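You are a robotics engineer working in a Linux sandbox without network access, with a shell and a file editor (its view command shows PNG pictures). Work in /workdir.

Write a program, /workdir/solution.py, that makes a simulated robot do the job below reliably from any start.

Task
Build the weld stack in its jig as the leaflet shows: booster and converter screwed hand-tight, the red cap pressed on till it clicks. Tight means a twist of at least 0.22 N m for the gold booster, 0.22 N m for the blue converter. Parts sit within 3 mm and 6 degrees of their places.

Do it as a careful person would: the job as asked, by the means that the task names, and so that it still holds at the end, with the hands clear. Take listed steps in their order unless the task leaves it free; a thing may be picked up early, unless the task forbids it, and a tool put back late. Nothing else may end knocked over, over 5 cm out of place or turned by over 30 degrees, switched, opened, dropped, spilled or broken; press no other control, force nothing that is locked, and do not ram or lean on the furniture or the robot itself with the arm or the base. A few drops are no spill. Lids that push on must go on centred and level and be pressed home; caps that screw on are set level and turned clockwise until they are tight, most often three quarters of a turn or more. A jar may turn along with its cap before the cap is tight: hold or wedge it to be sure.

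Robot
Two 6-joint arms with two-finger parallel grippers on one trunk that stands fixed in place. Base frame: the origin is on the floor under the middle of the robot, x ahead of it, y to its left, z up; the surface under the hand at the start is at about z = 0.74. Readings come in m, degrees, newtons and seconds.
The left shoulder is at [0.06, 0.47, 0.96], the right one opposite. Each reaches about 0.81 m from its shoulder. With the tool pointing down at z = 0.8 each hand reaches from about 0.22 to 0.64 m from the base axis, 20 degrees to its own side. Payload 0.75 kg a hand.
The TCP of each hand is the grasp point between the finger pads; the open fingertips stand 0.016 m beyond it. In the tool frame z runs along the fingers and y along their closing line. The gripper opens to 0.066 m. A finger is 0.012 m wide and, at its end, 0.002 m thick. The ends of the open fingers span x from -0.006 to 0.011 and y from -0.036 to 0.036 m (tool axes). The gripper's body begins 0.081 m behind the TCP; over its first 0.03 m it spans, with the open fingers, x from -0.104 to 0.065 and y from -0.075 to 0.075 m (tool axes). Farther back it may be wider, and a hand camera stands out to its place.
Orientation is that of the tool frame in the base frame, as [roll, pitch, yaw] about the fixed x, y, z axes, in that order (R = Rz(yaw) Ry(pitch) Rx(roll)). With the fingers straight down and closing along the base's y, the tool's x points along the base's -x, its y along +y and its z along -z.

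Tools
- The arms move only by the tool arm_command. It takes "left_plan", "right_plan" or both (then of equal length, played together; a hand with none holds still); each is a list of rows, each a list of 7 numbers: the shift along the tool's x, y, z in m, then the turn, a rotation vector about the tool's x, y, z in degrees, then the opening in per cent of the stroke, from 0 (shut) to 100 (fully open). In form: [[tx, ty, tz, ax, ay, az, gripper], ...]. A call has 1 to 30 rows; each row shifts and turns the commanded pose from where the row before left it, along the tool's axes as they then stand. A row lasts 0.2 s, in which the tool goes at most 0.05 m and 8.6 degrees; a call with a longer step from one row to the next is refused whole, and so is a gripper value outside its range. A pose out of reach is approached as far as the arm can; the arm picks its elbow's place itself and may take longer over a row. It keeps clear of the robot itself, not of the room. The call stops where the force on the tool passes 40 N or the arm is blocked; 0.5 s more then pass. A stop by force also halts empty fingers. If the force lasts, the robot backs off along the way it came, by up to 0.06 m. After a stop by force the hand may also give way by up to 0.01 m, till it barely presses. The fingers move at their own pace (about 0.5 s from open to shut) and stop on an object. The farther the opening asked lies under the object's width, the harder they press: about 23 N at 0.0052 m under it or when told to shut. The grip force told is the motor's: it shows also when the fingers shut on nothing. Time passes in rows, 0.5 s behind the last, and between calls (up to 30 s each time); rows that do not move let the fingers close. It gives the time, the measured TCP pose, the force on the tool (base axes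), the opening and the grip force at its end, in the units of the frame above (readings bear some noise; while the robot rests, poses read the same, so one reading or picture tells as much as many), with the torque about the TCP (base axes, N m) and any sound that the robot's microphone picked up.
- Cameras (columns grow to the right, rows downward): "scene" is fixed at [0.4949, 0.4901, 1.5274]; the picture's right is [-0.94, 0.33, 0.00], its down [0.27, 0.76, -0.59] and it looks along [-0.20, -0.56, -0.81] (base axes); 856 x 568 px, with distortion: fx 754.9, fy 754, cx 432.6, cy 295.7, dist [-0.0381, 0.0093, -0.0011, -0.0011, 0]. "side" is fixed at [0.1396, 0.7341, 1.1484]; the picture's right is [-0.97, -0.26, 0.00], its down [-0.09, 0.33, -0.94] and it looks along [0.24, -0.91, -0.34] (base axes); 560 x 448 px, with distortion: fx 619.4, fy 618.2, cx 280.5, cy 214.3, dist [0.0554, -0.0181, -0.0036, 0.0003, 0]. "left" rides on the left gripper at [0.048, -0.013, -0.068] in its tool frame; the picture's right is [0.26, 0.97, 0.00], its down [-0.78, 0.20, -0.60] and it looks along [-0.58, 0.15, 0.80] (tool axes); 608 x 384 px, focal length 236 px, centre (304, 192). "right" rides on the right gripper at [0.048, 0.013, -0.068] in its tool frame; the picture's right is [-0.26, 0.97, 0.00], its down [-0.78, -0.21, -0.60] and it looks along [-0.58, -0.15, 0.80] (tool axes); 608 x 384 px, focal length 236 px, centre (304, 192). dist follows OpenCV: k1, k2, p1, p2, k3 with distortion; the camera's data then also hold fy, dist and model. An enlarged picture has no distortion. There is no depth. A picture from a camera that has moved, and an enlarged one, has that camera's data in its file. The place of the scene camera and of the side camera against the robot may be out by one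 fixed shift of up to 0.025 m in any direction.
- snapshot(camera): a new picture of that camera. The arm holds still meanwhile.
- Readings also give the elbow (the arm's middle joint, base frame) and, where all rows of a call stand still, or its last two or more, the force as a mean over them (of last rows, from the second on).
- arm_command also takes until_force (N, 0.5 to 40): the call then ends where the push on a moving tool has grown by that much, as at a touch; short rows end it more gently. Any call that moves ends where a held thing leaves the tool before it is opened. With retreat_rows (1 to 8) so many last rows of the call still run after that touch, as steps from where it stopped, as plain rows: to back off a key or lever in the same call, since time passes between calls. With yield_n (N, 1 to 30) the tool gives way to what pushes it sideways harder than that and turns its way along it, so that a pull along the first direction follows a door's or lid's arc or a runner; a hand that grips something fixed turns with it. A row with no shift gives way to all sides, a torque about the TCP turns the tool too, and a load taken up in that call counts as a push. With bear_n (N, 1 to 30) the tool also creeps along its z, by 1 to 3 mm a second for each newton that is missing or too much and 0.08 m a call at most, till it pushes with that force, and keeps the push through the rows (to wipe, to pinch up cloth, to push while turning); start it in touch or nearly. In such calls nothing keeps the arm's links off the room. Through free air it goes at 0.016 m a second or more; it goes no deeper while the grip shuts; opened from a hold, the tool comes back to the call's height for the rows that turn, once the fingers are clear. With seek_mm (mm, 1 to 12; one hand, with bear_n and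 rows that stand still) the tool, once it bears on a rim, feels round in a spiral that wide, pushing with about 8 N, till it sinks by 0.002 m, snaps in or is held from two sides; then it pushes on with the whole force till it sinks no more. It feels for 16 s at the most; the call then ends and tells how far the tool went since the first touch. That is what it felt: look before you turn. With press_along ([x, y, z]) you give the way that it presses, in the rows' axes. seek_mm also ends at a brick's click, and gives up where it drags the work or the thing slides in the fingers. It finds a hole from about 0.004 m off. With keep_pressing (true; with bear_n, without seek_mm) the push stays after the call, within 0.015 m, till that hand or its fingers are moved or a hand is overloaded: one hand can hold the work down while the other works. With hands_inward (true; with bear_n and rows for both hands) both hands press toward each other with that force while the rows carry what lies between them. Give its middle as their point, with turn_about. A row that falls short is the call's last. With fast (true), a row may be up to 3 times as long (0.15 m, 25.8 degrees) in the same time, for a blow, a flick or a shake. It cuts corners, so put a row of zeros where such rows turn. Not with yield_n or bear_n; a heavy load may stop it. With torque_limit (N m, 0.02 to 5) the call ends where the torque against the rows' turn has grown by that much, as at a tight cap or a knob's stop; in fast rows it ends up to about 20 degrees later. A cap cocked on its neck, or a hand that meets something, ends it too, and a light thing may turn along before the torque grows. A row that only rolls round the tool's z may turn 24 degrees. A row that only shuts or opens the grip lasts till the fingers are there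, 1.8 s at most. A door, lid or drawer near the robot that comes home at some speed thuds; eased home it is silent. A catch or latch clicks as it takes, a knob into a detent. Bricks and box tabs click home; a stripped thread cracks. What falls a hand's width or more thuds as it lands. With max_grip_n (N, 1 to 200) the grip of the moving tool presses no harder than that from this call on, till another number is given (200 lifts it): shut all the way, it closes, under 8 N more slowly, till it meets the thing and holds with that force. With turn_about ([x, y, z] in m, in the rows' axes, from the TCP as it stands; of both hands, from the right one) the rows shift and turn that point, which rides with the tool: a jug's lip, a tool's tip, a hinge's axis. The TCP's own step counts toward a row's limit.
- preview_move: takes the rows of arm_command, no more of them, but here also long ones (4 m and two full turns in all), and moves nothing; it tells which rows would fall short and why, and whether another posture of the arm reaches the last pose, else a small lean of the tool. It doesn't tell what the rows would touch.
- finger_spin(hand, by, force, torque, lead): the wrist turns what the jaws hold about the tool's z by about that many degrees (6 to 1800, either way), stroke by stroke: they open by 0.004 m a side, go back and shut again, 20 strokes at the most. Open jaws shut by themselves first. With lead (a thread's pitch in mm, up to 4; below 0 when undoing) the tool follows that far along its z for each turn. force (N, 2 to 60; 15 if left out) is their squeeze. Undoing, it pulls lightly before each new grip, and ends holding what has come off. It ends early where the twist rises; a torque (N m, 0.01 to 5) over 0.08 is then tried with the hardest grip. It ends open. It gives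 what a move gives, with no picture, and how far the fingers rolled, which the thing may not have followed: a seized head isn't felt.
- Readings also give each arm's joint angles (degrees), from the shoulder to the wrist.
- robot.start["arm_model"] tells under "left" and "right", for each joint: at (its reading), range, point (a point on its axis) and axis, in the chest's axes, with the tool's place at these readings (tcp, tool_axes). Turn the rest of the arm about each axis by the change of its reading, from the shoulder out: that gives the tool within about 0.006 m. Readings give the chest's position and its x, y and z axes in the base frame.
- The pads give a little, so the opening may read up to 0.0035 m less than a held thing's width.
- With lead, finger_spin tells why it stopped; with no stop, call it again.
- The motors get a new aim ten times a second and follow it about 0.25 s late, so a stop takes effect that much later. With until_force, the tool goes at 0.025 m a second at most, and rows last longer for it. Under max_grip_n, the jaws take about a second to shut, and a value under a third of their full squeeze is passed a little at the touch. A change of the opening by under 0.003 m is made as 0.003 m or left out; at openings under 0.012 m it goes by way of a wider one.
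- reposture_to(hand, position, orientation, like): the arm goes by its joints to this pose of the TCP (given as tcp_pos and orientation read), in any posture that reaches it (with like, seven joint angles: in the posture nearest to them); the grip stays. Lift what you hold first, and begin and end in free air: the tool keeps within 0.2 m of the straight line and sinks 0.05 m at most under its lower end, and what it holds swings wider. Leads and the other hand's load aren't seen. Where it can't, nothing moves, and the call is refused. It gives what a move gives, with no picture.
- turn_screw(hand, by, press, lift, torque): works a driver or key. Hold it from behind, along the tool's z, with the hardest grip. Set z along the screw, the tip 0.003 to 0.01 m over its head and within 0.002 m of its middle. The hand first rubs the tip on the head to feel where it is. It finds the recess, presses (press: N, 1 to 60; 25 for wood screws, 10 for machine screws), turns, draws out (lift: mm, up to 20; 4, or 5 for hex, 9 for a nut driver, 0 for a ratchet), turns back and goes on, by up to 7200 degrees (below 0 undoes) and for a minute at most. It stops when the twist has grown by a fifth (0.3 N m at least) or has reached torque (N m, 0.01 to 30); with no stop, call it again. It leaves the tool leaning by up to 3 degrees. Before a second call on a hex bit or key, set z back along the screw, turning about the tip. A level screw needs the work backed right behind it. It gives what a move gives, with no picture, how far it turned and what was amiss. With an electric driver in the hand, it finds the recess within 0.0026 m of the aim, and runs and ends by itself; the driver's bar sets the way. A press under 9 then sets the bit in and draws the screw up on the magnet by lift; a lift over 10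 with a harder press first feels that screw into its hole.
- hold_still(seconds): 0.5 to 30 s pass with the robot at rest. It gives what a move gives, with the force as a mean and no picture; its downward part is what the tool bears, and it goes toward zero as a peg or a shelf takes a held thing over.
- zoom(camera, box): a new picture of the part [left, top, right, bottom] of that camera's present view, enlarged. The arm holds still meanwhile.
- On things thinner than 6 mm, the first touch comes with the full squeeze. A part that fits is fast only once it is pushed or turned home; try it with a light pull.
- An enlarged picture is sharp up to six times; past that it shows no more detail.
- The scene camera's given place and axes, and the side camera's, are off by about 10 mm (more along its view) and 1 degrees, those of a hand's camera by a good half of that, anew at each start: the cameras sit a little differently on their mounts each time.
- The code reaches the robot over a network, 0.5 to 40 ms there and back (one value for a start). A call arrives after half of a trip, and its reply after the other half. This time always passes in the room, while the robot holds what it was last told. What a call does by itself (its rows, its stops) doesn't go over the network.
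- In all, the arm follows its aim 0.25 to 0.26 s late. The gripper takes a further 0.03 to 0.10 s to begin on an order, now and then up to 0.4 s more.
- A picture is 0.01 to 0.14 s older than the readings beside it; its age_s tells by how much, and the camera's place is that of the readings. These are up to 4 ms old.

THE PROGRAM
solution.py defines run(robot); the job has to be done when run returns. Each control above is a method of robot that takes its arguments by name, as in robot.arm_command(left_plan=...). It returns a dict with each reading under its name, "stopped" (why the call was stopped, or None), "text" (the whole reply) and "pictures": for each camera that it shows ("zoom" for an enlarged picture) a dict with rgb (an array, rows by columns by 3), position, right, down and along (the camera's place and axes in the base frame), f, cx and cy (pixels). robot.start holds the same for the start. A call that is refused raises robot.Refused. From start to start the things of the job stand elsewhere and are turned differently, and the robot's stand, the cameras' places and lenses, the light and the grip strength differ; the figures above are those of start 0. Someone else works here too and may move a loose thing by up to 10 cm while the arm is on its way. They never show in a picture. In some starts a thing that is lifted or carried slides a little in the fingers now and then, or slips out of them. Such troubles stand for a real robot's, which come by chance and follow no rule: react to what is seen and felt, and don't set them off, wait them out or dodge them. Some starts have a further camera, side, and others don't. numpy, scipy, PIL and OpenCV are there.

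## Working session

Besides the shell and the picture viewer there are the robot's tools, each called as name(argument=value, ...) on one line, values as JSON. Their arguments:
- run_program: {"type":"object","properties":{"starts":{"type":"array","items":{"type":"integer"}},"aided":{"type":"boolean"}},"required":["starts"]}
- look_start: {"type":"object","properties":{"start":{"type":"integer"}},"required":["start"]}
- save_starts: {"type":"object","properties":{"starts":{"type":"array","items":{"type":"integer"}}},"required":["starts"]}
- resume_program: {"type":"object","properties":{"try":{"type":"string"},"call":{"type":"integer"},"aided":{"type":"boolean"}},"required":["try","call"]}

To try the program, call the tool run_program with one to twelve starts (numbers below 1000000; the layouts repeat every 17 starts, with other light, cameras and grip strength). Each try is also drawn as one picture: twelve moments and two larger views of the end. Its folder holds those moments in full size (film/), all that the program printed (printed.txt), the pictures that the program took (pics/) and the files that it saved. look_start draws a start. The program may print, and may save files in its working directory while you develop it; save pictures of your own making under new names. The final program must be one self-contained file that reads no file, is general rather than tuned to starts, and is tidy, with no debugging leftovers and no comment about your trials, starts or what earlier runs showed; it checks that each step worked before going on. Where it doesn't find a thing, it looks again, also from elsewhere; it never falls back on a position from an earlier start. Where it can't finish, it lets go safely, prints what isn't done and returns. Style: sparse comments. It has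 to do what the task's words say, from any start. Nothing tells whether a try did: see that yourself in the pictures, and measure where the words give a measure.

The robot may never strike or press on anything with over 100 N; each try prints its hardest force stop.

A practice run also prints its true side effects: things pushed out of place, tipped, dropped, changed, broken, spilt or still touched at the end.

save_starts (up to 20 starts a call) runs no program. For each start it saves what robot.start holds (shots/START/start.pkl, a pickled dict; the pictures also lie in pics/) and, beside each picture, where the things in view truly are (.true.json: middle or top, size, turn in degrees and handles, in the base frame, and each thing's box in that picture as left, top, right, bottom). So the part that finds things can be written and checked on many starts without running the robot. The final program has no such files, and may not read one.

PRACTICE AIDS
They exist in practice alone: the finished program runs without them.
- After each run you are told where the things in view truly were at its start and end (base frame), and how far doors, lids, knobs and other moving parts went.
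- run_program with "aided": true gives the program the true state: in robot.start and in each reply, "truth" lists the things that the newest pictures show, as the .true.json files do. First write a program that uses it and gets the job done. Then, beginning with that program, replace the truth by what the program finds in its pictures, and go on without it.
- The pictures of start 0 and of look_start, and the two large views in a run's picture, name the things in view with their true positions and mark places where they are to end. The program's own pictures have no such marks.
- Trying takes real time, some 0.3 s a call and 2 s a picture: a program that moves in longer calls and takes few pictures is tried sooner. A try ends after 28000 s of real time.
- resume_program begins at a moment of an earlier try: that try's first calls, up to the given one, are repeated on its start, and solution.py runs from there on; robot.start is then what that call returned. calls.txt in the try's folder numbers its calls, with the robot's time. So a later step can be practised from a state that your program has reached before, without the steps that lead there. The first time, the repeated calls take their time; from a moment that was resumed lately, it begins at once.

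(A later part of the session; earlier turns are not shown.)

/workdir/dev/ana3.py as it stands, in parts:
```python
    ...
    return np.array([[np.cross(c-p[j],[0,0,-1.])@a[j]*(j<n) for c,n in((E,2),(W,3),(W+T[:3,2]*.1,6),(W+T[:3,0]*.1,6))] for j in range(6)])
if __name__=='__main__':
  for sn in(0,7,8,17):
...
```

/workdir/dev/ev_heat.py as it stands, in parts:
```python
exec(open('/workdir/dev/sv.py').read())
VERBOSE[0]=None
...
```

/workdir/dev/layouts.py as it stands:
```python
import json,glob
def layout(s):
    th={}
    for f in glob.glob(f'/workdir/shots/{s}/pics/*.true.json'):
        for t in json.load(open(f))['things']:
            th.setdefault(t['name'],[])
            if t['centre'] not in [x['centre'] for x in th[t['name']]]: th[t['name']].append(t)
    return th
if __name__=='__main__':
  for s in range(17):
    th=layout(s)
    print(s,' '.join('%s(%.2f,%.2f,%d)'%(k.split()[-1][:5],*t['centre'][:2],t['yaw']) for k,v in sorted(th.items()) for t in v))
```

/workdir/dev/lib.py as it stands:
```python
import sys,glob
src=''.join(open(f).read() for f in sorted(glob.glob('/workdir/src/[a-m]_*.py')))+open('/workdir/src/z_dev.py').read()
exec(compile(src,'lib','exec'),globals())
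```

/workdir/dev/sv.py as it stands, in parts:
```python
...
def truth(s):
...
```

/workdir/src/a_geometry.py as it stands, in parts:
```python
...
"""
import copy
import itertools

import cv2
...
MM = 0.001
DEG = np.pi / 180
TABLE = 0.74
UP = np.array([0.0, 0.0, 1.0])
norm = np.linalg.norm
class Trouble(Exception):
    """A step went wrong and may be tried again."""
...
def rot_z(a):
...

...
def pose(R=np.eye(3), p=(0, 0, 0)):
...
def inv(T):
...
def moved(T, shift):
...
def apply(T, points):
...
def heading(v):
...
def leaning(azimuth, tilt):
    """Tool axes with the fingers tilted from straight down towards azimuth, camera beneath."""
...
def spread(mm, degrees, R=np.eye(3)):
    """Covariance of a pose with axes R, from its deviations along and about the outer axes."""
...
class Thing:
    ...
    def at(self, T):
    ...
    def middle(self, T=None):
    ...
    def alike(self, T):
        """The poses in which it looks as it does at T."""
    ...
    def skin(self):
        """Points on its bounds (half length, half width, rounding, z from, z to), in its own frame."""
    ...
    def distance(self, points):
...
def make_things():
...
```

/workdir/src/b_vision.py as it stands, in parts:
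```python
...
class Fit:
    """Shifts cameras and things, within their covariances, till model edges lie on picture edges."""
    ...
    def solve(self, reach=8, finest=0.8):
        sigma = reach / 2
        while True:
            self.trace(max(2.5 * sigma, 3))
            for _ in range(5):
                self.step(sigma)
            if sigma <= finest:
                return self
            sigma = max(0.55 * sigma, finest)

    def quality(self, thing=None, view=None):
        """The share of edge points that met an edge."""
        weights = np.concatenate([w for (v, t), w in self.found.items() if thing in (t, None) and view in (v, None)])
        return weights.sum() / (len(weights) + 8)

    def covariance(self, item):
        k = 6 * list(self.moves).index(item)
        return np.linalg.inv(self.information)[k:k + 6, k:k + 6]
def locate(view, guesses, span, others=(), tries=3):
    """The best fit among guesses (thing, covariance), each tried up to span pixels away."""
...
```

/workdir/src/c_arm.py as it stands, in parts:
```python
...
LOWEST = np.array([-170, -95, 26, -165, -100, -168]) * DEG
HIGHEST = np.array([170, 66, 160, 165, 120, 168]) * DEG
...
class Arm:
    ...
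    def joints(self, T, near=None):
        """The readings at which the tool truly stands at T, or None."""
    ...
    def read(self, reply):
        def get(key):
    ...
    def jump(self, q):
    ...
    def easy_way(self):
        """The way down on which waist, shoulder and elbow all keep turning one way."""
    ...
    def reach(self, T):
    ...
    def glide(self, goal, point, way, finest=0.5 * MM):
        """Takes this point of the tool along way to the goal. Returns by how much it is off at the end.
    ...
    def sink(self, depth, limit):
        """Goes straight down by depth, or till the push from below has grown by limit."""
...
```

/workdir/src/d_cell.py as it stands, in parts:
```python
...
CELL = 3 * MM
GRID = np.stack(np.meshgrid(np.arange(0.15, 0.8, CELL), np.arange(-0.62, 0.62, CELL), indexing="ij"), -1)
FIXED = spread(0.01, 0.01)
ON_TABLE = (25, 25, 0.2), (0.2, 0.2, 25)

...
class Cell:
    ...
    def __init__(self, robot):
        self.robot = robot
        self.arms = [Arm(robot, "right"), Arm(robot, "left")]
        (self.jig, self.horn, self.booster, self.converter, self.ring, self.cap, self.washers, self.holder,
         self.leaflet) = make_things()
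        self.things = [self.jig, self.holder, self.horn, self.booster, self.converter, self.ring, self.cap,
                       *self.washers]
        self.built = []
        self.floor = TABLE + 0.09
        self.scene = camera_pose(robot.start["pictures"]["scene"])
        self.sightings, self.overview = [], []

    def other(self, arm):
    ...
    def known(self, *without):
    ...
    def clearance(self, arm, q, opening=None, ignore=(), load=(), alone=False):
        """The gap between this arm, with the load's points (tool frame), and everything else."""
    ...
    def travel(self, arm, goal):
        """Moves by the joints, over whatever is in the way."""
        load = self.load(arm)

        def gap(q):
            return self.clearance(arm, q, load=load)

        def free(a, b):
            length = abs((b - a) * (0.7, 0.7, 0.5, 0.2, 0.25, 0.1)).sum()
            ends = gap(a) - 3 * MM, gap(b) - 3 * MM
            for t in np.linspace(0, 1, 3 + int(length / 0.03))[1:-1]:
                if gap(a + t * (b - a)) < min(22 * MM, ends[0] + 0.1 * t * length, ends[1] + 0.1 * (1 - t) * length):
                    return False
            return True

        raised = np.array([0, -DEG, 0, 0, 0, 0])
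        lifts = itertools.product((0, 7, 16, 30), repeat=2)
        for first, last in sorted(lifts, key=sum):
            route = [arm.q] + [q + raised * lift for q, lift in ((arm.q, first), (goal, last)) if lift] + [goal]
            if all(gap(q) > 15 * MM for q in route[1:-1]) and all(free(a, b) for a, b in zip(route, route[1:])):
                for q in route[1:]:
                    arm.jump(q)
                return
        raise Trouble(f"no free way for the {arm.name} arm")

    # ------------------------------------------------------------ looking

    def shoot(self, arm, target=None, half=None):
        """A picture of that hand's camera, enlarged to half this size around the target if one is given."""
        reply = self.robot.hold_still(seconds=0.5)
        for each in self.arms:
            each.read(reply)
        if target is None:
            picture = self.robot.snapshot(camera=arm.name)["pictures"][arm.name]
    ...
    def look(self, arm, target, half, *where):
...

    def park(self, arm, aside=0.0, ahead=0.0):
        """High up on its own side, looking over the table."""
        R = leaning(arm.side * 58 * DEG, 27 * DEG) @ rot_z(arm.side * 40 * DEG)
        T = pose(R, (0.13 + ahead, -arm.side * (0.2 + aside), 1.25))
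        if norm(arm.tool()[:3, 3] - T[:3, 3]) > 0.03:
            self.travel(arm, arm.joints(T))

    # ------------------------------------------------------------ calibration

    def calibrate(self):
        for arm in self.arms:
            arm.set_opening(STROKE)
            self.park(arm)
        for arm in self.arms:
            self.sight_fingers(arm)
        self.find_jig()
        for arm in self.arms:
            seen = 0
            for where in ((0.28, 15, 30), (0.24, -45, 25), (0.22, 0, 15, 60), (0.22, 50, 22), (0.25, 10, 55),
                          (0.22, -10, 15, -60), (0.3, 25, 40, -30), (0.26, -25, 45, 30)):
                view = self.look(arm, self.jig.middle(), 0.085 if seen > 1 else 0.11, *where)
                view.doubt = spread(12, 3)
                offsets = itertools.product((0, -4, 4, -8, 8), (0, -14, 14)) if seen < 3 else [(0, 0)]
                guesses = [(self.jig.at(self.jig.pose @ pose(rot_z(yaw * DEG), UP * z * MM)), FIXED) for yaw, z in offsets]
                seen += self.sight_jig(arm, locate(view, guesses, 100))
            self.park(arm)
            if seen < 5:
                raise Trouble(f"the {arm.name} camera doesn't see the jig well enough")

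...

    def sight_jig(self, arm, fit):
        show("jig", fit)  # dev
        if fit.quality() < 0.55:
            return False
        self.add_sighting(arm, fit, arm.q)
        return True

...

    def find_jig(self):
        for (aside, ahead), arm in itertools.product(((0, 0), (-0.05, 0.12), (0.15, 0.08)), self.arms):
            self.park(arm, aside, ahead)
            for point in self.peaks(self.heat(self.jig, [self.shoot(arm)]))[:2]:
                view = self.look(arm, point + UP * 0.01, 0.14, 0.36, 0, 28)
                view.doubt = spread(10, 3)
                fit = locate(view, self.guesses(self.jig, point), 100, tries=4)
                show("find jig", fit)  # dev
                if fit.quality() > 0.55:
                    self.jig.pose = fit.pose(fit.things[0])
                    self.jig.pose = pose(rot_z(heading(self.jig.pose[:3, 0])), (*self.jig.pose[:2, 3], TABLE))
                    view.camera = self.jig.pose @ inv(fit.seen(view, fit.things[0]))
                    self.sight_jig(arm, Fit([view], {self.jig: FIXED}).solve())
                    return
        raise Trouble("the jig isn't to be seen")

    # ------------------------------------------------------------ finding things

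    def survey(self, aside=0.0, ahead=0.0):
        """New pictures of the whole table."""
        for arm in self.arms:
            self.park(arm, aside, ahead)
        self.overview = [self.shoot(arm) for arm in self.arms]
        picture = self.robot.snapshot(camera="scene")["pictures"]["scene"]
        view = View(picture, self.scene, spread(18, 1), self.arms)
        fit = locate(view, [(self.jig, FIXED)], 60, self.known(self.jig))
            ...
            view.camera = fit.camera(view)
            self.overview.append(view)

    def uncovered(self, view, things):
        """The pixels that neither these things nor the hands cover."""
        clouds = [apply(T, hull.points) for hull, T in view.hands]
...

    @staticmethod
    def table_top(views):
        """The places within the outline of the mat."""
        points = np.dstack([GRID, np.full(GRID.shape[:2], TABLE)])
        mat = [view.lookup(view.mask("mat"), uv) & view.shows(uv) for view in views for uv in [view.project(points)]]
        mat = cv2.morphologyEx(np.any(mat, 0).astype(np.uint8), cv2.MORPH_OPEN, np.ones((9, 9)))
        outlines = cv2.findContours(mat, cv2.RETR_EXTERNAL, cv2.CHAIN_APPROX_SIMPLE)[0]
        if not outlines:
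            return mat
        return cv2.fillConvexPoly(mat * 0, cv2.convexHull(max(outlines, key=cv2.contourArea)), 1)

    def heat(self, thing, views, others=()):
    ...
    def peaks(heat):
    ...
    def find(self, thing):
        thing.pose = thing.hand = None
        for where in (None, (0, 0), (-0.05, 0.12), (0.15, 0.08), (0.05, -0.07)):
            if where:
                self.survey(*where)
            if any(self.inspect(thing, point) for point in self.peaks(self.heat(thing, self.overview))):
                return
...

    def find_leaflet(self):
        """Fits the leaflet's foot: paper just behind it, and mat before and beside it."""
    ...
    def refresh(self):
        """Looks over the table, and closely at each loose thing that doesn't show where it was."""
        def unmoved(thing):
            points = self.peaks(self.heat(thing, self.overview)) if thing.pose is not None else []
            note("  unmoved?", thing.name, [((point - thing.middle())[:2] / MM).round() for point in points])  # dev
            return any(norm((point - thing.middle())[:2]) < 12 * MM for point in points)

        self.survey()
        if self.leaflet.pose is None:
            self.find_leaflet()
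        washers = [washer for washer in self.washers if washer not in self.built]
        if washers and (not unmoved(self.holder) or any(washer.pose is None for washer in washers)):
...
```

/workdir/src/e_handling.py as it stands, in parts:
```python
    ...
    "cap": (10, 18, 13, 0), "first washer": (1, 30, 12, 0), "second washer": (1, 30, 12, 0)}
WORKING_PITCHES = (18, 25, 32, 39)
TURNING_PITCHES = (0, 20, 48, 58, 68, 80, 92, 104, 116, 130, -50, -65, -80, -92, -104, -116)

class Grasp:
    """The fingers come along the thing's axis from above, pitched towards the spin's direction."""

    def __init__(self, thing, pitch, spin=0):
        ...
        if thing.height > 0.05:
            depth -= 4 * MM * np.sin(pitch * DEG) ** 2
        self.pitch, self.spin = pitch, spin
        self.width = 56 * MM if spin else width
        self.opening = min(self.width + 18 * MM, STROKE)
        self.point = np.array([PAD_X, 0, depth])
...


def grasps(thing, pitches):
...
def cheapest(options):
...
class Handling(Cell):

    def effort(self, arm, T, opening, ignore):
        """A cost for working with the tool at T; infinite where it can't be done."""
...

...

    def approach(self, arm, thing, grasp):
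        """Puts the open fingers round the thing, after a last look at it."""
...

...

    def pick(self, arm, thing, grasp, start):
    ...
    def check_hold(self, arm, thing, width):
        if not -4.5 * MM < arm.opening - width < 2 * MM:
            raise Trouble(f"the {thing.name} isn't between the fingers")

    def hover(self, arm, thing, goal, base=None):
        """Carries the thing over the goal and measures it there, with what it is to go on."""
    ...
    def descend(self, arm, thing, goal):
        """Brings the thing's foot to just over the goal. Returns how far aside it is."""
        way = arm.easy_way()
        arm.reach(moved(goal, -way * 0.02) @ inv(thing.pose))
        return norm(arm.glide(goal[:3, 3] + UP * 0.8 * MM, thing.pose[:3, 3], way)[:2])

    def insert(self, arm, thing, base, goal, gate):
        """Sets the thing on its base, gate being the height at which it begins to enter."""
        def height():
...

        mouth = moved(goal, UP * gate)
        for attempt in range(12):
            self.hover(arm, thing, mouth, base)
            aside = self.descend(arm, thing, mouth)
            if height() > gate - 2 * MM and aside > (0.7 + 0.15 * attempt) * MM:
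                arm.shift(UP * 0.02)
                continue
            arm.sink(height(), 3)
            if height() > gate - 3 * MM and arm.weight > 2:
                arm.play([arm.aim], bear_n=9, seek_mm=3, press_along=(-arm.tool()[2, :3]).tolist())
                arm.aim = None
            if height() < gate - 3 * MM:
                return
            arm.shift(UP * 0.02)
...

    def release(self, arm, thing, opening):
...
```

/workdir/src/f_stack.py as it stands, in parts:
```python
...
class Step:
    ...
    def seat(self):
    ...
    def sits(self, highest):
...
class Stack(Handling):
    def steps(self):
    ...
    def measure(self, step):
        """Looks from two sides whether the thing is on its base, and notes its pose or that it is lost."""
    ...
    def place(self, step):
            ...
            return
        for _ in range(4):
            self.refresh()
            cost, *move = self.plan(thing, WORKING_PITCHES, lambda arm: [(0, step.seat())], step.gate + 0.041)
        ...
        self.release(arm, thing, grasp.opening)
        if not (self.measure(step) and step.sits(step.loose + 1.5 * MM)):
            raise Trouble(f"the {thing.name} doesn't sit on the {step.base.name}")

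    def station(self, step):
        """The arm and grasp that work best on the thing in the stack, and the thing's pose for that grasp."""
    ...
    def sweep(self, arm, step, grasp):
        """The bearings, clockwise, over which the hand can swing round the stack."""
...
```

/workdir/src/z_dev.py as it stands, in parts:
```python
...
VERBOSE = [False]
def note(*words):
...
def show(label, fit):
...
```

View /tmp/mont.png

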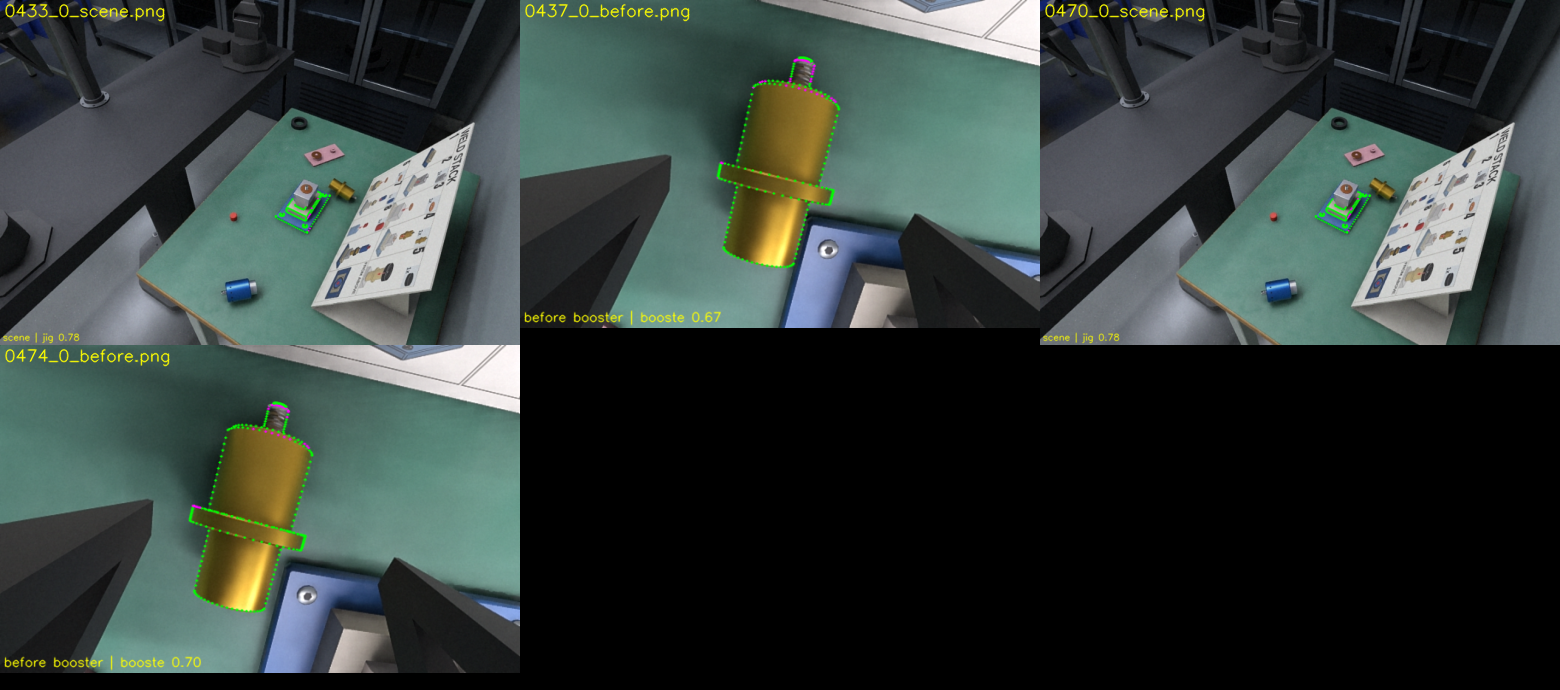

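```bash
cd /workdir && awk '/^\[(25[4-9]|26[0-7]|29[3-9]|30[0-7]) /' runs/040_start4/detail.txt | cut -c1-110; grep " at \|bring\|restage\|Troub\|short" runs/040_start2/printed.txt | uniq | cut -c1-100
```

```text
[254 301s]   cam [ 0.28  0.03 -0.07  0.01  0.    0.03] base [-0.  0. -0. -0.  0.  0.]
[256 303s]   glide 15.2 [-1.5 -1.1  0.2] [ 1.2  0.1 -2.1]
[257 304s]   glide 11.3 [-0.3 -0.9  0.1] [ 0.85 -0.17 -1.66]
[258 305s]   glide 8.9 [ 0.3 -0.8  0.1] [-0.25  0.6  -2.15]
[259 306s]   glide 8.1 [ 0.  -0.2  0. ] [ 0.42  0.22 -1.98]
[260 308s]   glide 4.7 [ 0.3 -0.7  0. ] [-0.66  0.51 -2.  ]
[261 309s]   glide 4.0 [ 0.2 -0.2  0. ] [ 1.37 -0.88 -1.97]
[262 311s]   glide 3.4 [ 0.5  0.1 -0. ] [ 0.43  0.14 -1.69]
[263 312s]   glide 2.4 [ 0.9 -0.  -0.1] [-0.99  0.94 -1.93]
[264 314s]   glide 1.5 [ 1.1 -0.1 -0.1] [-1.38  1.53 -2.07]
[265 315s]   glide 1.1 [ 1.2 -0.1 -0.1] [-1.44  1.42 -2.16]
[266 317s]   glide 0.3 [ 1.2 -0.2 -0.1] [-1.4   0.92 -1.89]
[267 318s]   glide -0.1 [ 1.2 -0.3 -0.1] [-1.39  1.22 -2.15]
[293 346s]   cam [ 0.34  0.07 -0.03  0.    0.    0.03] base [-0.  0. -0. -0. -0.  0.]
[296 349s]   glide 14.9 [-0.6 -0.7  0.1] [-2.4  2.4 -3.3]
[297 350s]   glide 12.6 [-1.5  0.   0.1] [ 1.21 -0.82 -2.43]
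[298 352s]   glide 10.1 [-0.5  0.5 -0. ] [ 1.5  -0.94 -1.84]
[299 353s]   glide 7.4 [ 0.1 -0.1  0. ] [ 1.76 -1.51 -2.47]
[300 354s]   glide 6.6 [-0.1  0.2 -0. ] [ 1.35 -0.87 -2.05]
[301 356s]   glide 6.1 [-0.   0.3 -0. ] [ 0.19 -0.6  -2.14]
[302 357s]   glide 5.6 [-0.3  0.2  0. ] [ 0.87 -0.27 -2.08]
[303 359s]   glide 1.9 [ 1. -1.  0.] [ 1.79 -0.92 -2.3 ]
[304 360s]   glide 1.4 [ 1.3 -1.1  0. ] [ 0.19  0.06 -2.59]
[305 362s]   glide 1.1 [ 1.5 -1.1  0. ] [-1.33  1.56 -2.35]
[306 363s]   glide 0.9 [ 1.6 -1.1 -0. ] [-2.61  1.64 -2.61]
[307 365s]   glide -0.1 [ 1.4 -0.9 -0. ] [-4.97  3.98 -2.69]
[170 199s] bring horn 2.98 right 39 90
[193 230s] short -0.9 miss [ 1.6 -0.6  0.9  0.  -0.1 -0.1]
[215 257s] at [-0.4 -0.8 21. ] [ 0.11  0.03 -1.9 ]
[232 278s] at [-0.1 -0.2 20.9] [ 0.07  0.25 -2.17]
[251 303s] at [ 0.1 -0.4  0.1] [-1.3  -0.76  1.53]
[379 458s] bring first washer 4.66 left 39 0
[401 488s] short -0.2 miss [-0.5 -0.4  0.2 -0.   0.1  0.1]
[424 518s] at [ 0.2  0.1 12.8] [-4.53  6.2   0.63]
[440 539s] at [ 2.5 -1.3  5. ] [0.11 0.65 3.98]
[568 693s] restage booster 4.29 left -104 0 [0.2978 0.0424 0.7685] [ 0.0579  0.9772 -0.2045]
[592 728s] short 0.0 miss [ 1.7  1.  -0.   0.1  0.1 -0.3]
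[738 906s] restage booster 2.2 left 68 0 [0.3  0.08 0.74] [0. 0. 1.]
[762 939s] short -0.7 miss [ 0.4 -0.5  0.7  0.2 -0.4 -0.3]
[847 1047s] bring booster 0.5 right 25 0
[868 1074s] short -0.6 miss [ 1.5  0.7  0.6  0.2 -0.   0. ]
[889 1101s] at [-1.1 -0.3 11.9] [-0.72 -0.53 -0.8 ]
[907 1122s] at [-0.3 -0.7 11.4] [-0.57 -0.58 -0.36]
[917 1136s] at [0.9 0.8 4.8] [-0.92 -1.09  3.42]
[944 1170s] short 0.2 miss [ 1.2  0.9 -0.2 -0.4  0.3 -0.1]
[1106 1422s] bring ring 1.54 right 18 0
[1127 1450s] short 0.4 miss [-0.3 -0.7 -0.4  0.8  0.1  0.1]
[1150 1479s] at [-0.7  0.1 31.2] [-1.   -0.55  0.26]
[1168 1501s] at [-0.7 -0.7 31.5] [-0.79 -1.16  0.51]
[1188 1525s] at [-0.4  0.3 31.1] [0.55 0.46 0.95]
[1214 1560s] at [ 0.5  0.5 -0.3] [-0.34 -0.34  1.53]
[1229 1577s] bring second washer 3.54 right 39 0
[1250 1605s] short 0.1 miss [-0.7 -0.2 -0.  -0.   0.4 -0. ]
[1274 1635s] at [-0.3  0.1 13.9] [-0.3  -0.18  0.77]
[1286 1651s] at [1.3 1.7 4.7] [ 0.31 -0.22  5.07]
[1301 1669s] restage converter 2.71 right 68 0 [ 0.28 -0.06  0.74] [0. 0. 1.]
[1321 1696s] short 0.3 miss [ 0.1  0.8 -0.3 -0.   0.2  0.1]
[1363 1748s] bring converter 0.17 right 18 0
[1383 1775s] short 0.4 miss [ 0.4  0.4 -0.4  0.3 -0.1  0.1]
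[1406 1804s] at [-0.4 -0.4 12.5] [-0.53 -0.44 -1.93]
[1414 1815s] at [0.4 0.1 4.6] [ 0.19 -0.65  4.69]
[1444 1854s] short -2.0 miss [1.3 0.8 2.  0.  0.3 0.1]
[1623 2116s] bring cap 1.12 right 18 0
[1646 2147s] short -0.1 miss [-1.2 -1.2  0.1  0.5 -0.1 -0.2]
[1669 2176s] at [-1.4 -1.6  9.3] [-2.26 -1.89  0.11]
[1688 2199s] at [-0.1 -0.3 10.2] [-0.58 -0.94  0.85]
[1700 2215s] at [0.8 1.  0.3] [-0.33 -0.88  5.31]
```

```bash
cd /workdir && python3 - <<'EOF'
def sub(path, old, new, count=1):
    s=open(path).read()
    assert old in s, (path, old)
    open(path,'w').write(s.replace(old,new,count))
def between(path, start, end, new):
    s=open(path).read(); a=s.index(start); b=s.index(end,a) if end else len(s)
    open(path,'w').write(s[:a]+new+s[b:])
p='/workdir/src/e_handling.py'
between(p,'WORKING_PITCHES =','class Grasp:','''WORKING_PITCHES = (18, 25, 32, 39, 46)
TURNING_PITCHES = (0, 58, 68, 80, 92, 104, 116, 130, -50, -65, -80, -92, -104, -116, -128)
REGRASP_COST = 2.5


''')
sub(p,'''            depth -= 4 * MM * np.sin(pitch * DEG) ** 2
''','''            depth -= 4 * MM * np.sin(pitch * DEG) ** 2
        if thing.name == "booster":
            height += 13 * MM * max(0.2 - np.cos(pitch * DEG), 0)
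''')
between(p,'    def effort(self','    def approach(self','''    def strain(self, arm, T):
        """The joints for the tool at T and a cost for working there, infinite where it can't be done."""
        q = arm.joints(T)
        if q is None or abs(q[4]) < 14 * DEG:
            return None, np.inf
        limits = np.minimum(q - LOWEST, HIGHEST - q) / DEG
        return q, (3 * (np.maximum(1 - limits / 28, 0) ** 2).sum() + 3 * max(1 - abs(q[4]) / (38 * DEG), 0) ** 2
                   + 0.3 * q[3] ** 2 + 0.05 * q[5] ** 2)

    def effort(self, arm, T, opening, ignore):
        q, cost = self.strain(arm, T)
        gap = self.clearance(arm, q, opening, ignore, alone=True) if cost < np.inf else -1
        return cost + 3 * max(1 - gap / (12 * MM), 0) ** 2 if gap > 0 else np.inf

    def access(self, arm, thing, T, grasp, lift=0.04):
        """The cost of having the thing in this grasp at T, and the best of the poses alike to T."""
        ignore = [thing] + [self.holder, *self.built] * (thing in self.washers) + self.built[-1:] * (lift > 0.04)
        tools = [(S @ grasp.tool, S) for S in thing.alike(T)]
        tools = [(self.strain(arm, tool)[1] + 6 * tool[2, 1] ** 2, tool, S)
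                 for tool, S in tools if tool[2, 2] < -0.3 and abs(tool[2, 1]) < 0.55]
        best = np.inf, None
        for least, tool, S in sorted(tools, key=lambda option: option[0]):
            cost = least
            for share, shift in ((1, 0), (0.2, -tool[:3, 2] * 0.025), (0.2, -tool[:3, 2] * 0.055), (0.2, UP * lift)):
                if cost < best[0] - 0.2:
                    cost += share * self.effort(arm, moved(tool, shift), grasp.opening, ignore) - least * (share == 1)
                else:
                    break
            else:
                best = cheapest([best, (cost + 6 * tool[2, 1] ** 2, S)])
        return best

    def resting_places(self, thing):
        """Poses on the mat, well away from its edge and from other things, each with a cost."""
        points = np.dstack([GRID, np.full(GRID.shape[:2], TABLE + 0.01)])[::4, ::4]
        inland = cv2.distanceTransform(np.pad(self.top, 1), cv2.DIST_L2, 3)[1:-1:4, 1:-1:4] * CELL
        points = points[(inland > 0.065) & (points[..., 0] < 0.62)]
        room = np.min([other.distance(points) for other in [*self.known(thing), self.leaflet]], 0)
        places = []
        for count in range(14):
            spot, space = points[room.argmax()], room.max()
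            if space < thing.size + 0.015:
                break
            room[norm(points - spot, axis=1) < 0.06] = 0
            for rest in thing.rests if thing not in self.washers else ():
                standing = rest[2, 2] > 0.99
                yaws = range(0, thing.turn or 1, 30) if standing else range(0, 360 * (count < 6 and rest[2, 2] > -0.5), 45)
                for T in (pose(rot_z(yaw * DEG)) @ rest for yaw in yaws):
                    places.append((20 * max(0.09 - space, 0), moved(T, (*(spot - thing.middle(T))[:2], TABLE))))
        return places

    def plan(self, thing, seat, lift):
        """The first move on the cheapest way to the seat, which may lead over rests on the mat.

        Returns the arm, the grasp, the thing's pose before and after, and whether that is the seat.
        """
        @functools.cache
        def at_rest(k, arm, grasp):
            return self.access(arm, thing, places[k][1], grasp)

        places = self.resting_places(thing)
        holds = list(itertools.product(self.arms, grasps(thing, WORKING_PITCHES + TURNING_PITCHES)))
        taking = {(arm, grasp): self.access(arm, thing, thing.pose, grasp) for arm, grasp in holds}
        onward = {(arm, grasp): (*self.access(arm, thing, seat, grasp, lift), True)
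                  for arm, grasp in holds if grasp.pitch in WORKING_PITCHES}
        for rests in range(4):
            cost, *hold = cheapest((taking[hold][0] + way[0] + 0.3 * bool(hold[1].spin), *hold) for hold, way in onward.items())
            if cost < 3.5 + 3 * rests or rests == 3:
                break
            ahead = [(min((at_rest(k, *hold)[0] + way[0] for hold, way in onward.items() if way[0] < np.inf), default=np.inf)
                      + extra + REGRASP_COST, k) for k, (extra, _) in enumerate(places)]
            for (after, k), hold in itertools.product(sorted(ahead)[:16], holds):
                if after < min(onward.get(hold, [np.inf])[0], cost):
                    setting, T = at_rest(k, *hold)
                    onward[hold] = cheapest([onward.get(hold, (np.inf,)), (after + setting, T, False)])
        if cost == np.inf:
            raise Trouble(f"no hand can get the {thing.name} to the stack from where it lies")
        hold = tuple(hold)
        note("plan", thing.name, "cost %.1f take %.1f" % (cost, taking[hold][0]), hold[0].name, hold[1].pitch, hold[1].spin, onward[hold][2], onward[hold][1][:3, 3], onward[hold][1][:3, 2])  # dev
        return *hold, taking[hold][1], *onward[hold][1:]

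    def set_down(self, arm, thing, goal):
        self.hover(arm, thing, goal)
        self.descend(arm, thing, goal)
        arm.sink(8 * MM, arm.weight + 2)

''')
sub(p,'''        if not -4.5 * MM < arm.opening - width < 2 * MM:
''','''        note("  opening %.1f for %.1f" % (arm.opening / MM, width / MM))  # dev
        if not -4.5 * MM < arm.opening - width < 2 * MM:
''')
sub(p,'''        """Brings the thing's foot to just over the goal. Returns how far aside it is."""
        way = arm.easy_way()
        arm.reach(moved(goal, -way * 0.02) @ inv(thing.pose))
        return norm(arm.glide(goal[:3, 3] + UP * 0.8 * MM, thing.pose[:3, 3], way)[:2])
''','''        """Brings the thing's foot to just over the goal."""
        way = arm.easy_way()
        arm.reach(moved(goal, -way * 0.02) @ inv(thing.pose))
        arm.glide(goal[:3, 3] + UP * 0.8 * MM, thing.pose[:3, 3], way)
''')
between(p,'        mouth = moved(goal, UP * gate)','            arm.sink(height(), 3)','''        mouth = moved(goal, UP * gate)
        outwards = rot_z(heading(goal[:3, 3] - arm.shoulder))[:, 0]
        allowance = outwards * 0.2 * MM
        for attempt in range(12):
            self.hover(arm, thing, mouth, base)
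            self.descend(arm, thing, moved(mouth, allowance))
            miss = (arm.tool() @ thing.pose - goal)[:3, 3] * (1, 1, 0) + outwards * 0.4 * MM
            note("miss", (miss @ rot_z(heading(outwards)) / MM)[:2].round(1))  # dev
            allowance = allowance - 0.4 * np.clip(miss, -MM, MM)
            if height() > gate - 2 * MM and norm(miss) > (0.9 + 0.1 * attempt) * MM:
                arm.shift(UP * 0.02)
                continue
''')
sub('/workdir/src/a_geometry.py','import copy\n','import copy\nimport functools\n')

p='/workdir/src/f_stack.py'
between(p,'        for _ in range(4):\n            self.refresh()','        if not (self.measure(step) and step.sits(step.loose','''        for _ in range(5):
            self.refresh()
            arm, grasp, start, goal, last = self.plan(thing, step.seat(), step.gate + 0.041)
            self.pick(arm, thing, grasp, start)
            step.tried = last
            if last:
                self.insert(arm, thing, step.base, goal, step.gate)
            else:
                self.set_down(arm, thing, goal)
            self.release(arm, thing, grasp.opening)
            if last:
                break
''')

p='/workdir/src/d_cell.py'
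between(p,'        def free(a, b):','    # ------------------------------------------------------------ looking','''        def margin(route, least):
            for a, b in zip(route, route[1:]):
                length = abs((b - a) * (0.7, 0.7, 0.5, 0.2, 0.25, 0.1)).sum()
                for t in np.linspace(0, 1, 3 + int(length / 0.03))[1:]:
                    q = a + t * (b - a)
                    wanted = [end + 0.1 * abs((q - at) * (0.7, 0.7, 0.5, 0.2, 0.25, 0.1)).sum() for at, end in ends]
                    yield gap(q) - min(22 * MM, *wanted)

        ends = [(q, gap(q) - 3 * MM) for q in (arm.q, goal)]
        raised = np.array([0, -DEG, 0, 0, 0, 0])
        lifts = sorted(itertools.product((0, 7, 16, 30), repeat=2), key=sum)
        stations = [[], [arm.joints(self.parking(arm))]]
        for least, via, (first, last) in itertools.product((0, -12 * MM), stations, lifts):
            route = [arm.q] + [arm.q + raised * first] * bool(first) + via + [goal + raised * last] * bool(last) + [goal]
            if all(q[1] > LOWEST[1] for q in route) and all(spare > least for spare in margins(route)):
                for q in route[1:]:
                    arm.jump(q)
                return
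        raise Trouble(f"no free way for the {arm.name} arm")

'''.replace("def margin(route, least)","def margins(route)"))
sub(p,'''        load = self.load(arm)

        def gap(q):''','''        if goal is None:
            raise Trouble(f"out of the {arm.name} arm's reach")
        load = self.load(arm)

        def gap(q):''')
between(p,'    def park(self','    # ------------------------------------------------------------ calibration','''    @staticmethod
    def parking(arm, aside=0.0, ahead=0.0):
        """High up on its own side, looking over the table."""
        R = leaning(arm.side * 58 * DEG, 27 * DEG) @ rot_z(arm.side * 40 * DEG)
        return pose(R, (0.13 + ahead, -arm.side * (0.2 + aside), 1.25))

    def park(self, arm, *where):
        if norm(arm.tool()[:3, 3] - self.parking(arm, *where)[:3, 3]) > 0.03:
            self.travel(arm, arm.joints(self.parking(arm, *where)))

''')
sub(p,'''        self.find_jig()
        for arm in self.arms:
            seen = 0
''','''        self.find_jig()
        for arm in self.arms:
            self.park(self.other(arm))
            seen = 0
''')
sub(p,'''                view.doubt = spread(12, 3)
                offsets = itertools.product((0, -4, 4, -8, 8), (0, -14, 14)) if seen < 3 else [(0, 0)]
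                guesses = [(self.jig.at(self.jig.pose @ pose(rot_z(yaw * DEG), UP * z * MM)), FIXED) for yaw, z in offsets]
                seen += self.sight_jig(arm, locate(view, guesses, 100))
            self.park(arm)
''','''                seen += self.sight_jig(arm, self.fit_jig(view, self.jig.pose, seen < 3))
''')
sub(p,'''    def sight_jig(self, arm, fit):''','''    def fit_jig(self, view, T, rough):
        view.doubt = spread(12, 3)
        offsets = itertools.product((0, -4, 4, -8, 8), (0, -14, 14, -28, 28)) if rough else [(0, 0)]
        return locate(view, [(self.jig.at(T @ pose(rot_z(yaw * DEG), UP * z * MM)), FIXED) for yaw, z in offsets], 100)

    def sight_jig(self, arm, fit):''')
between(p,'    def find_jig(self):','    # ------------------------------------------------------------ finding things','''    def find_jig(self):
        self.jig.pose, self.sightings = None, [sighting for sighting in self.sightings if sighting[1] is None]
        for where, arm in itertools.product(OUTLOOKS, self.arms):
            self.park(self.other(arm))
            self.park(arm, *where)
            for point in self.peaks(self.heat(self.jig, [self.shoot(arm)]))[:2]:
                view = self.look(arm, point + UP * 0.01, 0.15, 0.36, 0, 28)
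                point = [*self.peaks(self.heat(self.jig, [view])), point][0]
                view.doubt = spread(3, 0.3)
                fit = locate(view, self.guesses(self.jig, point), 80, tries=4)
                T = fit.pose(fit.things[0])
                T = pose(rot_z(heading(T[:3, 0])), (*T[:2, 3], TABLE))
                fit = self.fit_jig(view, T, True)
                show("find jig", fit)  # dev
                if fit.quality() > 0.62:
                    self.jig.pose = T
                    view.camera = T @ inv(fit.seen(view, fit.things[0]))
                    self.sight_jig(arm, Fit([view], {self.jig: FIXED}).solve())
                    return
        raise Trouble("the jig isn't to be seen")

''')
sub(p,'ON_TABLE = ','OUTLOOKS = (0, 0), (-0.03, 0.1), (0.14, 0.08), (0.05, -0.06)\nON_TABLE = ')
sub(p,'for where in (None, (0, 0), (-0.05, 0.12), (0.15, 0.08), (0.05, -0.07)):','for where in (None, *OUTLOOKS):')
sub(p,'''    def survey(self, aside=0.0, ahead=0.0):''','''    def survey(self, *where):''')
sub(p,'''            self.park(arm, aside, ahead)
        self.overview''','''            self.park(arm, *where)
        self.overview''')
sub(p,'''            self.overview.append(view)
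''','''            self.overview.append(view)
        if self.top is None:
            self.top = self.table_top(self.overview)
''')
sub(p,'''        self.sightings, self.overview = [], []
''','''        self.sightings, self.overview, self.top = [], [], None
''')
between(p,'        def unmoved(thing):','        self.survey()\n        if self.leaflet','''        def unmoved(thing):
            if thing.pose is None:
                return False
            heat = self.heat(thing, self.overview, self.known(*self.washers))
            there = heat[norm(GRID - thing.middle()[:2], axis=2) < 8 * MM].max(initial=0)
            note("  unmoved?", thing.name, "%.2f of %.2f" % (there, heat.max()))  # dev
            return there > max(0.8 * heat.max(), 0.15)

''')
sub(p,'self.peaks(self.heat(thing, self.overview))):','self.peaks(self.heat(thing, self.overview, self.known(*self.washers)))):')
EOF
cat > dev/ev_plan.py <<'EOF'
exec(open('/workdir/dev/sv.py').read())
VERBOSE[0]=None
seed=int(sys.argv[1]); shift=float(sys.argv[2]); rng=np.random.default_rng(seed)
for s in (map(int,sys.argv[3:]) if sys.argv[3:] else range(17,34)):
    old=load(s); tr=truth(s)
    if 'holder' not in tr: tr['holder']=dict(centre=[0.621,0.175],yaw=-98)
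    job=old; new=make_things()
    jp=job.jig.pose
    (job.jig, job.horn, job.booster, job.converter, job.ring, job.cap, job.washers, job.holder, job.leaflet)=new
    job.things=[job.jig,job.holder,job.horn,job.booster,job.converter,job.ring,job.cap,*job.washers]; job.jig.pose=jp
    job.overview=job.surveys[0]; job.find_leaflet(); job.top=job.table_top(sum(job.surveys,[])); job.floor=TABLE
    def put(t,xy,yaw):
        T=pose(rot_z(yaw))@t.rests[0]; t.pose=moved(T,(*(xy-t.middle(T)[:2]),TABLE))
        if t is job.holder:
            for w,x in zip(job.washers,(29,-29)): w.pose=t.pose@pose(p=(x*MM,0,15*MM))
    for n,t in tr.items():
        put(getattr(job,n),np.array(t['centre'][:2]),(t['yaw']*DEG if n in('horn','holder') else rng.uniform(0,7)))
    if shift:
      for n,t in tr.items():
        th=getattr(job,n); keep=th.pose
        for _ in range(100):
            a=rng.uniform(0,7); xy=np.array(t['centre'][:2])+shift*rng.uniform(.5,1)*np.array([np.cos(a),np.sin(a)]); put(th,xy,t['yaw']*DEG+rng.uniform(-.5,.5))
            sk=apply(th.pose,th.skin()); idx=np.round((sk[:,:2]-GRID[0,0])/CELL).astype(int)
            if idx.min()>=0 and job.top[idx[:,0],idx[:,1]].all() and min(o.distance(sk).min() for o in job.known(th,*job.washers)+[job.leaflet])>0.012: break
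        else: put(th,np.array(t['centre'][:2]),t['yaw']*DEG)
    out=[]; t0=time.time()
    for step in job.steps():
        t=step.thing; txt=t.name[:4]
        try:
            for k in range(5):
                arm,g,start,goal,last=job.plan(t,step.seat(),step.gate+0.041)
                c=job.access(arm,t,start,g)[0]; c2=job.access(arm,t,goal,g,step.gate+0.041 if last else 0.04)[0]
                txt+=f' {arm.name[0]}{g.pitch}{"s" if g.spin else ""}({c:.1f},{c2:.1f})'; t.pose=goal
                if last: break
            else: txt+=' LOOP'
        except Trouble as e:
            txt+=' FAIL'; t.pose=step.seat()
        job.built.append(t)
        if step.loose:
            try:
                job.park=lambda *a:None
                _,arm,g=job.station(step); txt+=f' [{arm.name[0]}{g.pitch}'
                if t is not job.cap: txt+=' %d'%(np.ptp(job.sweep(arm,step,g))/DEG)
                txt+=']'
            except Trouble: txt+=' NOSTATION'
        out.append(txt)
    print(s,'|'.join(out),'%.0fs'%(time.time()-t0),flush=True)
EOF
python3 dev/ev_plan.py 0 0
```

```text
17 horn r32(0.4,0.9)|firs l25(1.2,0.4)|boos r68(1.3,0.2) r25(0.2,0.1) [r32 90]|ring l25(1.8,0.2)|seco l25(0.6,0.1)|conv r68(2.6,1.1) r25(0.4,0.0) [r32 90]|cap r25(1.4,0.1) [r25] 6s
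18 horn l46(0.8,2.6)|firs l32(0.7,0.9)|boos r104(0.7,0.5) r68(0.3,0.2) r32(0.4,0.1) [r32 90]|ring r25(1.9,0.4)|seco l32(0.6,0.4)|conv FAIL [r32 90]|cap r32(1.8,0.0) [r32] 8s
19 horn r39s(2.0,0.7)|firs r39(3.2,0.6)|boos r-80(1.5,4.3) r68(0.2,0.3) r18(0.1,0.0) [r18 90]|ring r18(1.5,0.0)|seco l46(1.6,1.1)|conv r92(2.7,0.7) r46(0.7,0.5) [r25 90]|cap r18(1.1,0.0) [r18] 9s
20 horn r39s(2.6,1.1)|firs l25(0.5,0.4)|boos r104(0.4,0.3) r68(0.4,0.2) r25(0.3,0.0) [l32 90]|ring l25(1.8,0.2)|seco l25(0.5,0.1)|conv FAIL [r25 90]|cap r25(1.6,0.0) [r25] 11s
21 horn l32(0.8,1.3)|firs l25(0.5,0.3)|boos l130(4.6,0.9) l68(0.5,0.3) l25(0.2,0.1) [l32 90]|ring l25(1.9,0.1)|seco l25(0.5,0.1)|conv r46(4.4,0.3) [l32 90]|cap r46(2.0,0.1) [l32] 8s
22 horn r18(0.6,0.4)|firs l18(0.2,0.3)|boos r68(1.2,0.5) r18(0.1,0.0) [r25 90]|ring l18(1.6,0.1)|seco l18(0.2,0.1)|conv r92(0.0,2.3) r46(0.7,0.5) [r18 90]|cap r18(1.3,0.0) [r18] 5s
23 horn l32(0.7,1.2)|firs l25(0.3,0.5)|boos FAIL [r32 90]|ring l25(1.8,0.2)|seco l25(0.4,0.2)|conv r92(0.3,0.2) r46(0.8,0.4) [r25 90]|cap r25(1.3,0.0) [r25] 6s
24 horn r25s(0.5,0.5)|firs l25(0.4,0.1)|boos r68(0.7,0.3) r18(0.0,0.0) [r18 90]|ring l18(1.6,0.1)|seco l18(0.3,0.1)|conv r46(1.6,0.5) [r18 90]|cap r18(2.7,0.0) [r18] 3s
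25 horn r32s(0.7,0.6)|firs r32(2.0,0.4)|boos r130(2.7,6.0) r68(0.2,0.2) r18(0.0,0.0) [r18 90]|ring r18(1.3,0.0)|seco r39(3.9,0.4)|conv r46(1.4,0.5) [r18 90]|cap r18(1.3,0.0) [r18] 6s
26 horn r18(0.2,0.2)|firs r25(1.0,0.2)|boos r-50(1.3,0.2) r18(0.4,0.0) [r18 90]|ring r25(2.5,0.1)|seco r32(1.7,0.3)|conv FAIL [r18 90]|cap r18(1.3,0.0) [r18] 7s
27 horn r18s(0.0,0.1)|firs l46(2.2,2.2)|boos r-50(1.8,0.1) r18(0.4,0.0) [r18 90]|ring r32(3.2,0.2)|seco l46(1.6,0.9)|conv r-80(2.4,0.4) r46(0.8,0.5) [r18 90]|cap r18(1.2,0.0) [r18] 6s
28 horn l46(1.3,1.4)|firs l32(1.5,0.3)|boos r80(0.8,0.3) r68(0.2,0.3) r25(0.3,0.0) [r32 90]|ring l25(1.8,0.3)|seco l32(1.1,0.0)|conv r46(2.8,0.4) [r32 90]|cap r25(1.3,0.1) [r25] 5s
29 horn l32(0.5,1.2)|firs l32(1.3,0.3)|boos FAIL [r25 90]|ring l25(1.7,0.3)|seco l25(0.6,0.2)|conv FAIL [r25 90]|cap r25(1.4,0.0) [r25] 8s
30 horn r18s(0.2,0.1)|firs l46(1.4,2.3)|boos r68(2.6,0.4) r18(0.2,0.0) [r18 90]|ring FAIL|seco l46(1.2,0.9)|conv r104(3.8,3.5) r46(0.7,0.5) [r25 90]|cap r32(3.2,0.0) [r18] 8s
31 horn r25(0.7,1.1)|firs l25(0.5,0.4)|boos r104(1.3,0.4) r68(0.2,0.2) r25(0.2,0.0) [r32 90]|ring r25(1.7,0.0)|seco l25(0.5,0.1)|conv r104(4.9,0.9) r46(0.7,0.4) [r32 90]|cap l25(2.0,0.3) [r25] 9s
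32 horn r32s(0.8,0.7)|firs l39(1.4,1.7)|boos r-50(4.1,0.1) r25(0.5,0.0) [r32 90]|ring l46(2.3,1.1)|seco l39(1.2,1.1)|conv r-116(3.9,0.3) r46(0.9,0.3) [r25 90]|cap r25(1.4,0.1) [r25] 7s
33 horn l32(0.5,1.2)|firs l25(0.6,0.7)|boos r104(2.8,2.7) r68(0.2,1.1) r18(0.3,0.0) [r18 90]|ring l32(2.2,0.1)|seco l32(0.7,0.0)|conv r46(1.7,0.5) [r18 90]|cap r18(1.2,0.0) [r18] 7s
```

```bash
cd /workdir && cat > dev/ev_pick.py <<'EOF'
exec(open('/workdir/dev/sv.py').read())
VERBOSE[0]=None
def setup(s):
    job=load(s); tr=truth(s)
    if 'holder' not in tr: tr['holder']=dict(centre=[0.621,0.175],yaw=-98)
    jp=job.jig.pose
    (job.jig, job.horn, job.booster, job.converter, job.ring, job.cap, job.washers, job.holder, job.leaflet)=make_things()
    job.things=[job.jig,job.holder,job.horn,job.booster,job.converter,job.ring,job.cap,*job.washers]; job.jig.pose=jp
    job.overview=job.surveys[0]; job.find_leaflet(); job.top=job.table_top(sum(job.surveys,[])); job.floor=TABLE
    for n,t in tr.items(): put(job,getattr(job,n),np.array(t['centre'][:2]),t['yaw']*DEG)
    return job,tr
def put(job,t,xy,yaw):
    T=pose(rot_z(yaw))@t.rests[0]; t.pose=moved(T,(*(xy-t.middle(T)[:2]),TABLE))
    if t is job.holder:
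        for w,x in zip(job.washers,(29,-29)): w.pose=t.pose@pose(p=(x*MM,0,15*MM))
if __name__=='__main__':
  for s,name in ((18,'converter'),(20,'converter'),(23,'booster'),(26,'converter'),(29,'booster'),(29,'converter'),(30,'ring')):
    job,tr=setup(s); t=getattr(job,name)
    for step in job.steps():
        if step.thing is t: break
        step.thing.pose=step.seat(); job.built.append(step.thing)
    foot=apply(job.leaflet.pose,np.array([-0.1,0,0]))
    print(s,name,tr[name]['centre'],'leaflet',foot.round(3),'jig',job.jig.pose[:2,3])
    for yaw in range(0,360 if name!='ring' else 1,30):
        put(job,t,np.array(tr[name]['centre'][:2]),yaw*DEG)
        c=[(job.access(a,t,t.pose,g)[0],a.name[0],g.pitch) for a in job.arms for g in grasps(t,WORKING_PITCHES+TURNING_PITCHES)]
        c=sorted(c)[:2]; print('  %d:'%yaw,' '.join('%s%d %.1f'%(a,p,x) for x,a,p in c if x<np.inf),end=';')
    print()
EOF
python3 dev/ev_pick.py
```

```text
18 converter [0.575, 0.137, 0.761] leaflet [0.647 0.054 0.74 ] jig [ 0.5097 -0.0137]
  0: l130 1.5 l-128 1.5;  30: l-116 3.5 l116 3.6;  60: l-92 3.9 l92 4.0;  90: l58 2.8 l-50 2.8;  120: l-65 1.1 l58 1.2;  150: l-65 0.7 l-80 2.9;  180: l58 1.2 l-65 1.3;  210: l68 3.3 l-65 3.4;  240: l92 3.9 l-92 3.9;  270: l130 3.1 l-128 3.1;  300: l116 1.4 l130 1.5;  330: l116 1.0 l104 3.1;
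20 converter [0.499, -0.2, 0.761] leaflet [ 0.627 -0.039  0.74 ] jig [ 0.4673 -0.0111]
  0: r104 0.1 r92 0.4;  30: r104 0.0 r92 0.4;  60: r104 0.1 r92 0.4;  90: r104 0.3 r92 0.4;  120: r92 0.5 r-92 0.5;  150: r-80 0.3 r68 0.4;  180: r-80 0.1 r-92 0.4;  210: r-80 0.0 r-92 0.4;  240: r-80 0.1 r-92 0.4;  270: r-80 0.2 r-92 0.4;  300: r-92 0.5 r92 0.5;  330: r104 0.3 r-104 0.4;
23 booster [0.54, 0.005, 0.761] leaflet [ 0.61  -0.036  0.74 ] jig [ 0.4704 -0.0133]
  0: ;  30: ;  60: ;  90: ;  120: l-65 6.7;  150: ;  180: ;  210: ;  240: ;  270: ;  300: ;  330: ;
26 converter [0.575, -0.156, 0.761] leaflet [ 0.632 -0.174  0.74 ] jig [ 0.4642 -0.1657]
  0: ;  30: r116 3.9 r104 4.2;  60: r116 4.5 r-116 4.7;  90: r-128 3.1 r130 3.4;  120: r-104 4.2 r116 4.5;  150: r-92 3.6 r-80 3.7;  180: ;  210: r-80 4.1 r80 10.5;  240: r-50 3.7 r58 3.8;  270: r58 2.4 r-50 2.7;  300: r80 3.5 r-80 3.7;  330: r92 3.5 r104 3.7;
29 booster [0.55, -0.057, 0.761] leaflet [ 0.614 -0.054  0.74 ] jig [ 0.4629 -0.0147]
  0: r-116 7.3 r116 7.8;  30: r130 5.3;  60: r130 3.6 r-128 5.2;  90: r-128 5.7;  120: ;  150: r92 5.9 r104 8.5;  180: r80 4.4 r-92 5.6;  210: r-80 4.3 r68 9.3;  240: r-65 2.4 r-80 2.5;  270: r-65 3.5 r-80 4.2;  300: r-80 6.7 r80 6.8;  330: r116 7.8;
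29 converter [0.521, -0.208, 0.761] leaflet [ 0.614 -0.054  0.74 ] jig [ 0.4629 -0.0147]
  0: r104 0.2 r116 0.5;  30: r104 0.1 r92 0.8;  60: r104 0.2 r116 0.5;  90: r104 0.5 r116 0.6;  120: r92 0.8 r-92 0.9;  150: r-80 0.5 r68 0.5;  180: r-80 0.2 r-65 0.5;  210: r-80 0.1 r-92 0.7;  240: r-80 0.2 r-65 0.5;  270: r-80 0.4 r-65 0.5;  300: r-92 0.8 r92 0.9;  330: r104 0.5 r-116 0.6;
30 ring [0.574, -0.037, 0.747] leaflet [ 0.631 -0.111  0.74 ] jig [ 0.4631 -0.1115]
  0: ;
```

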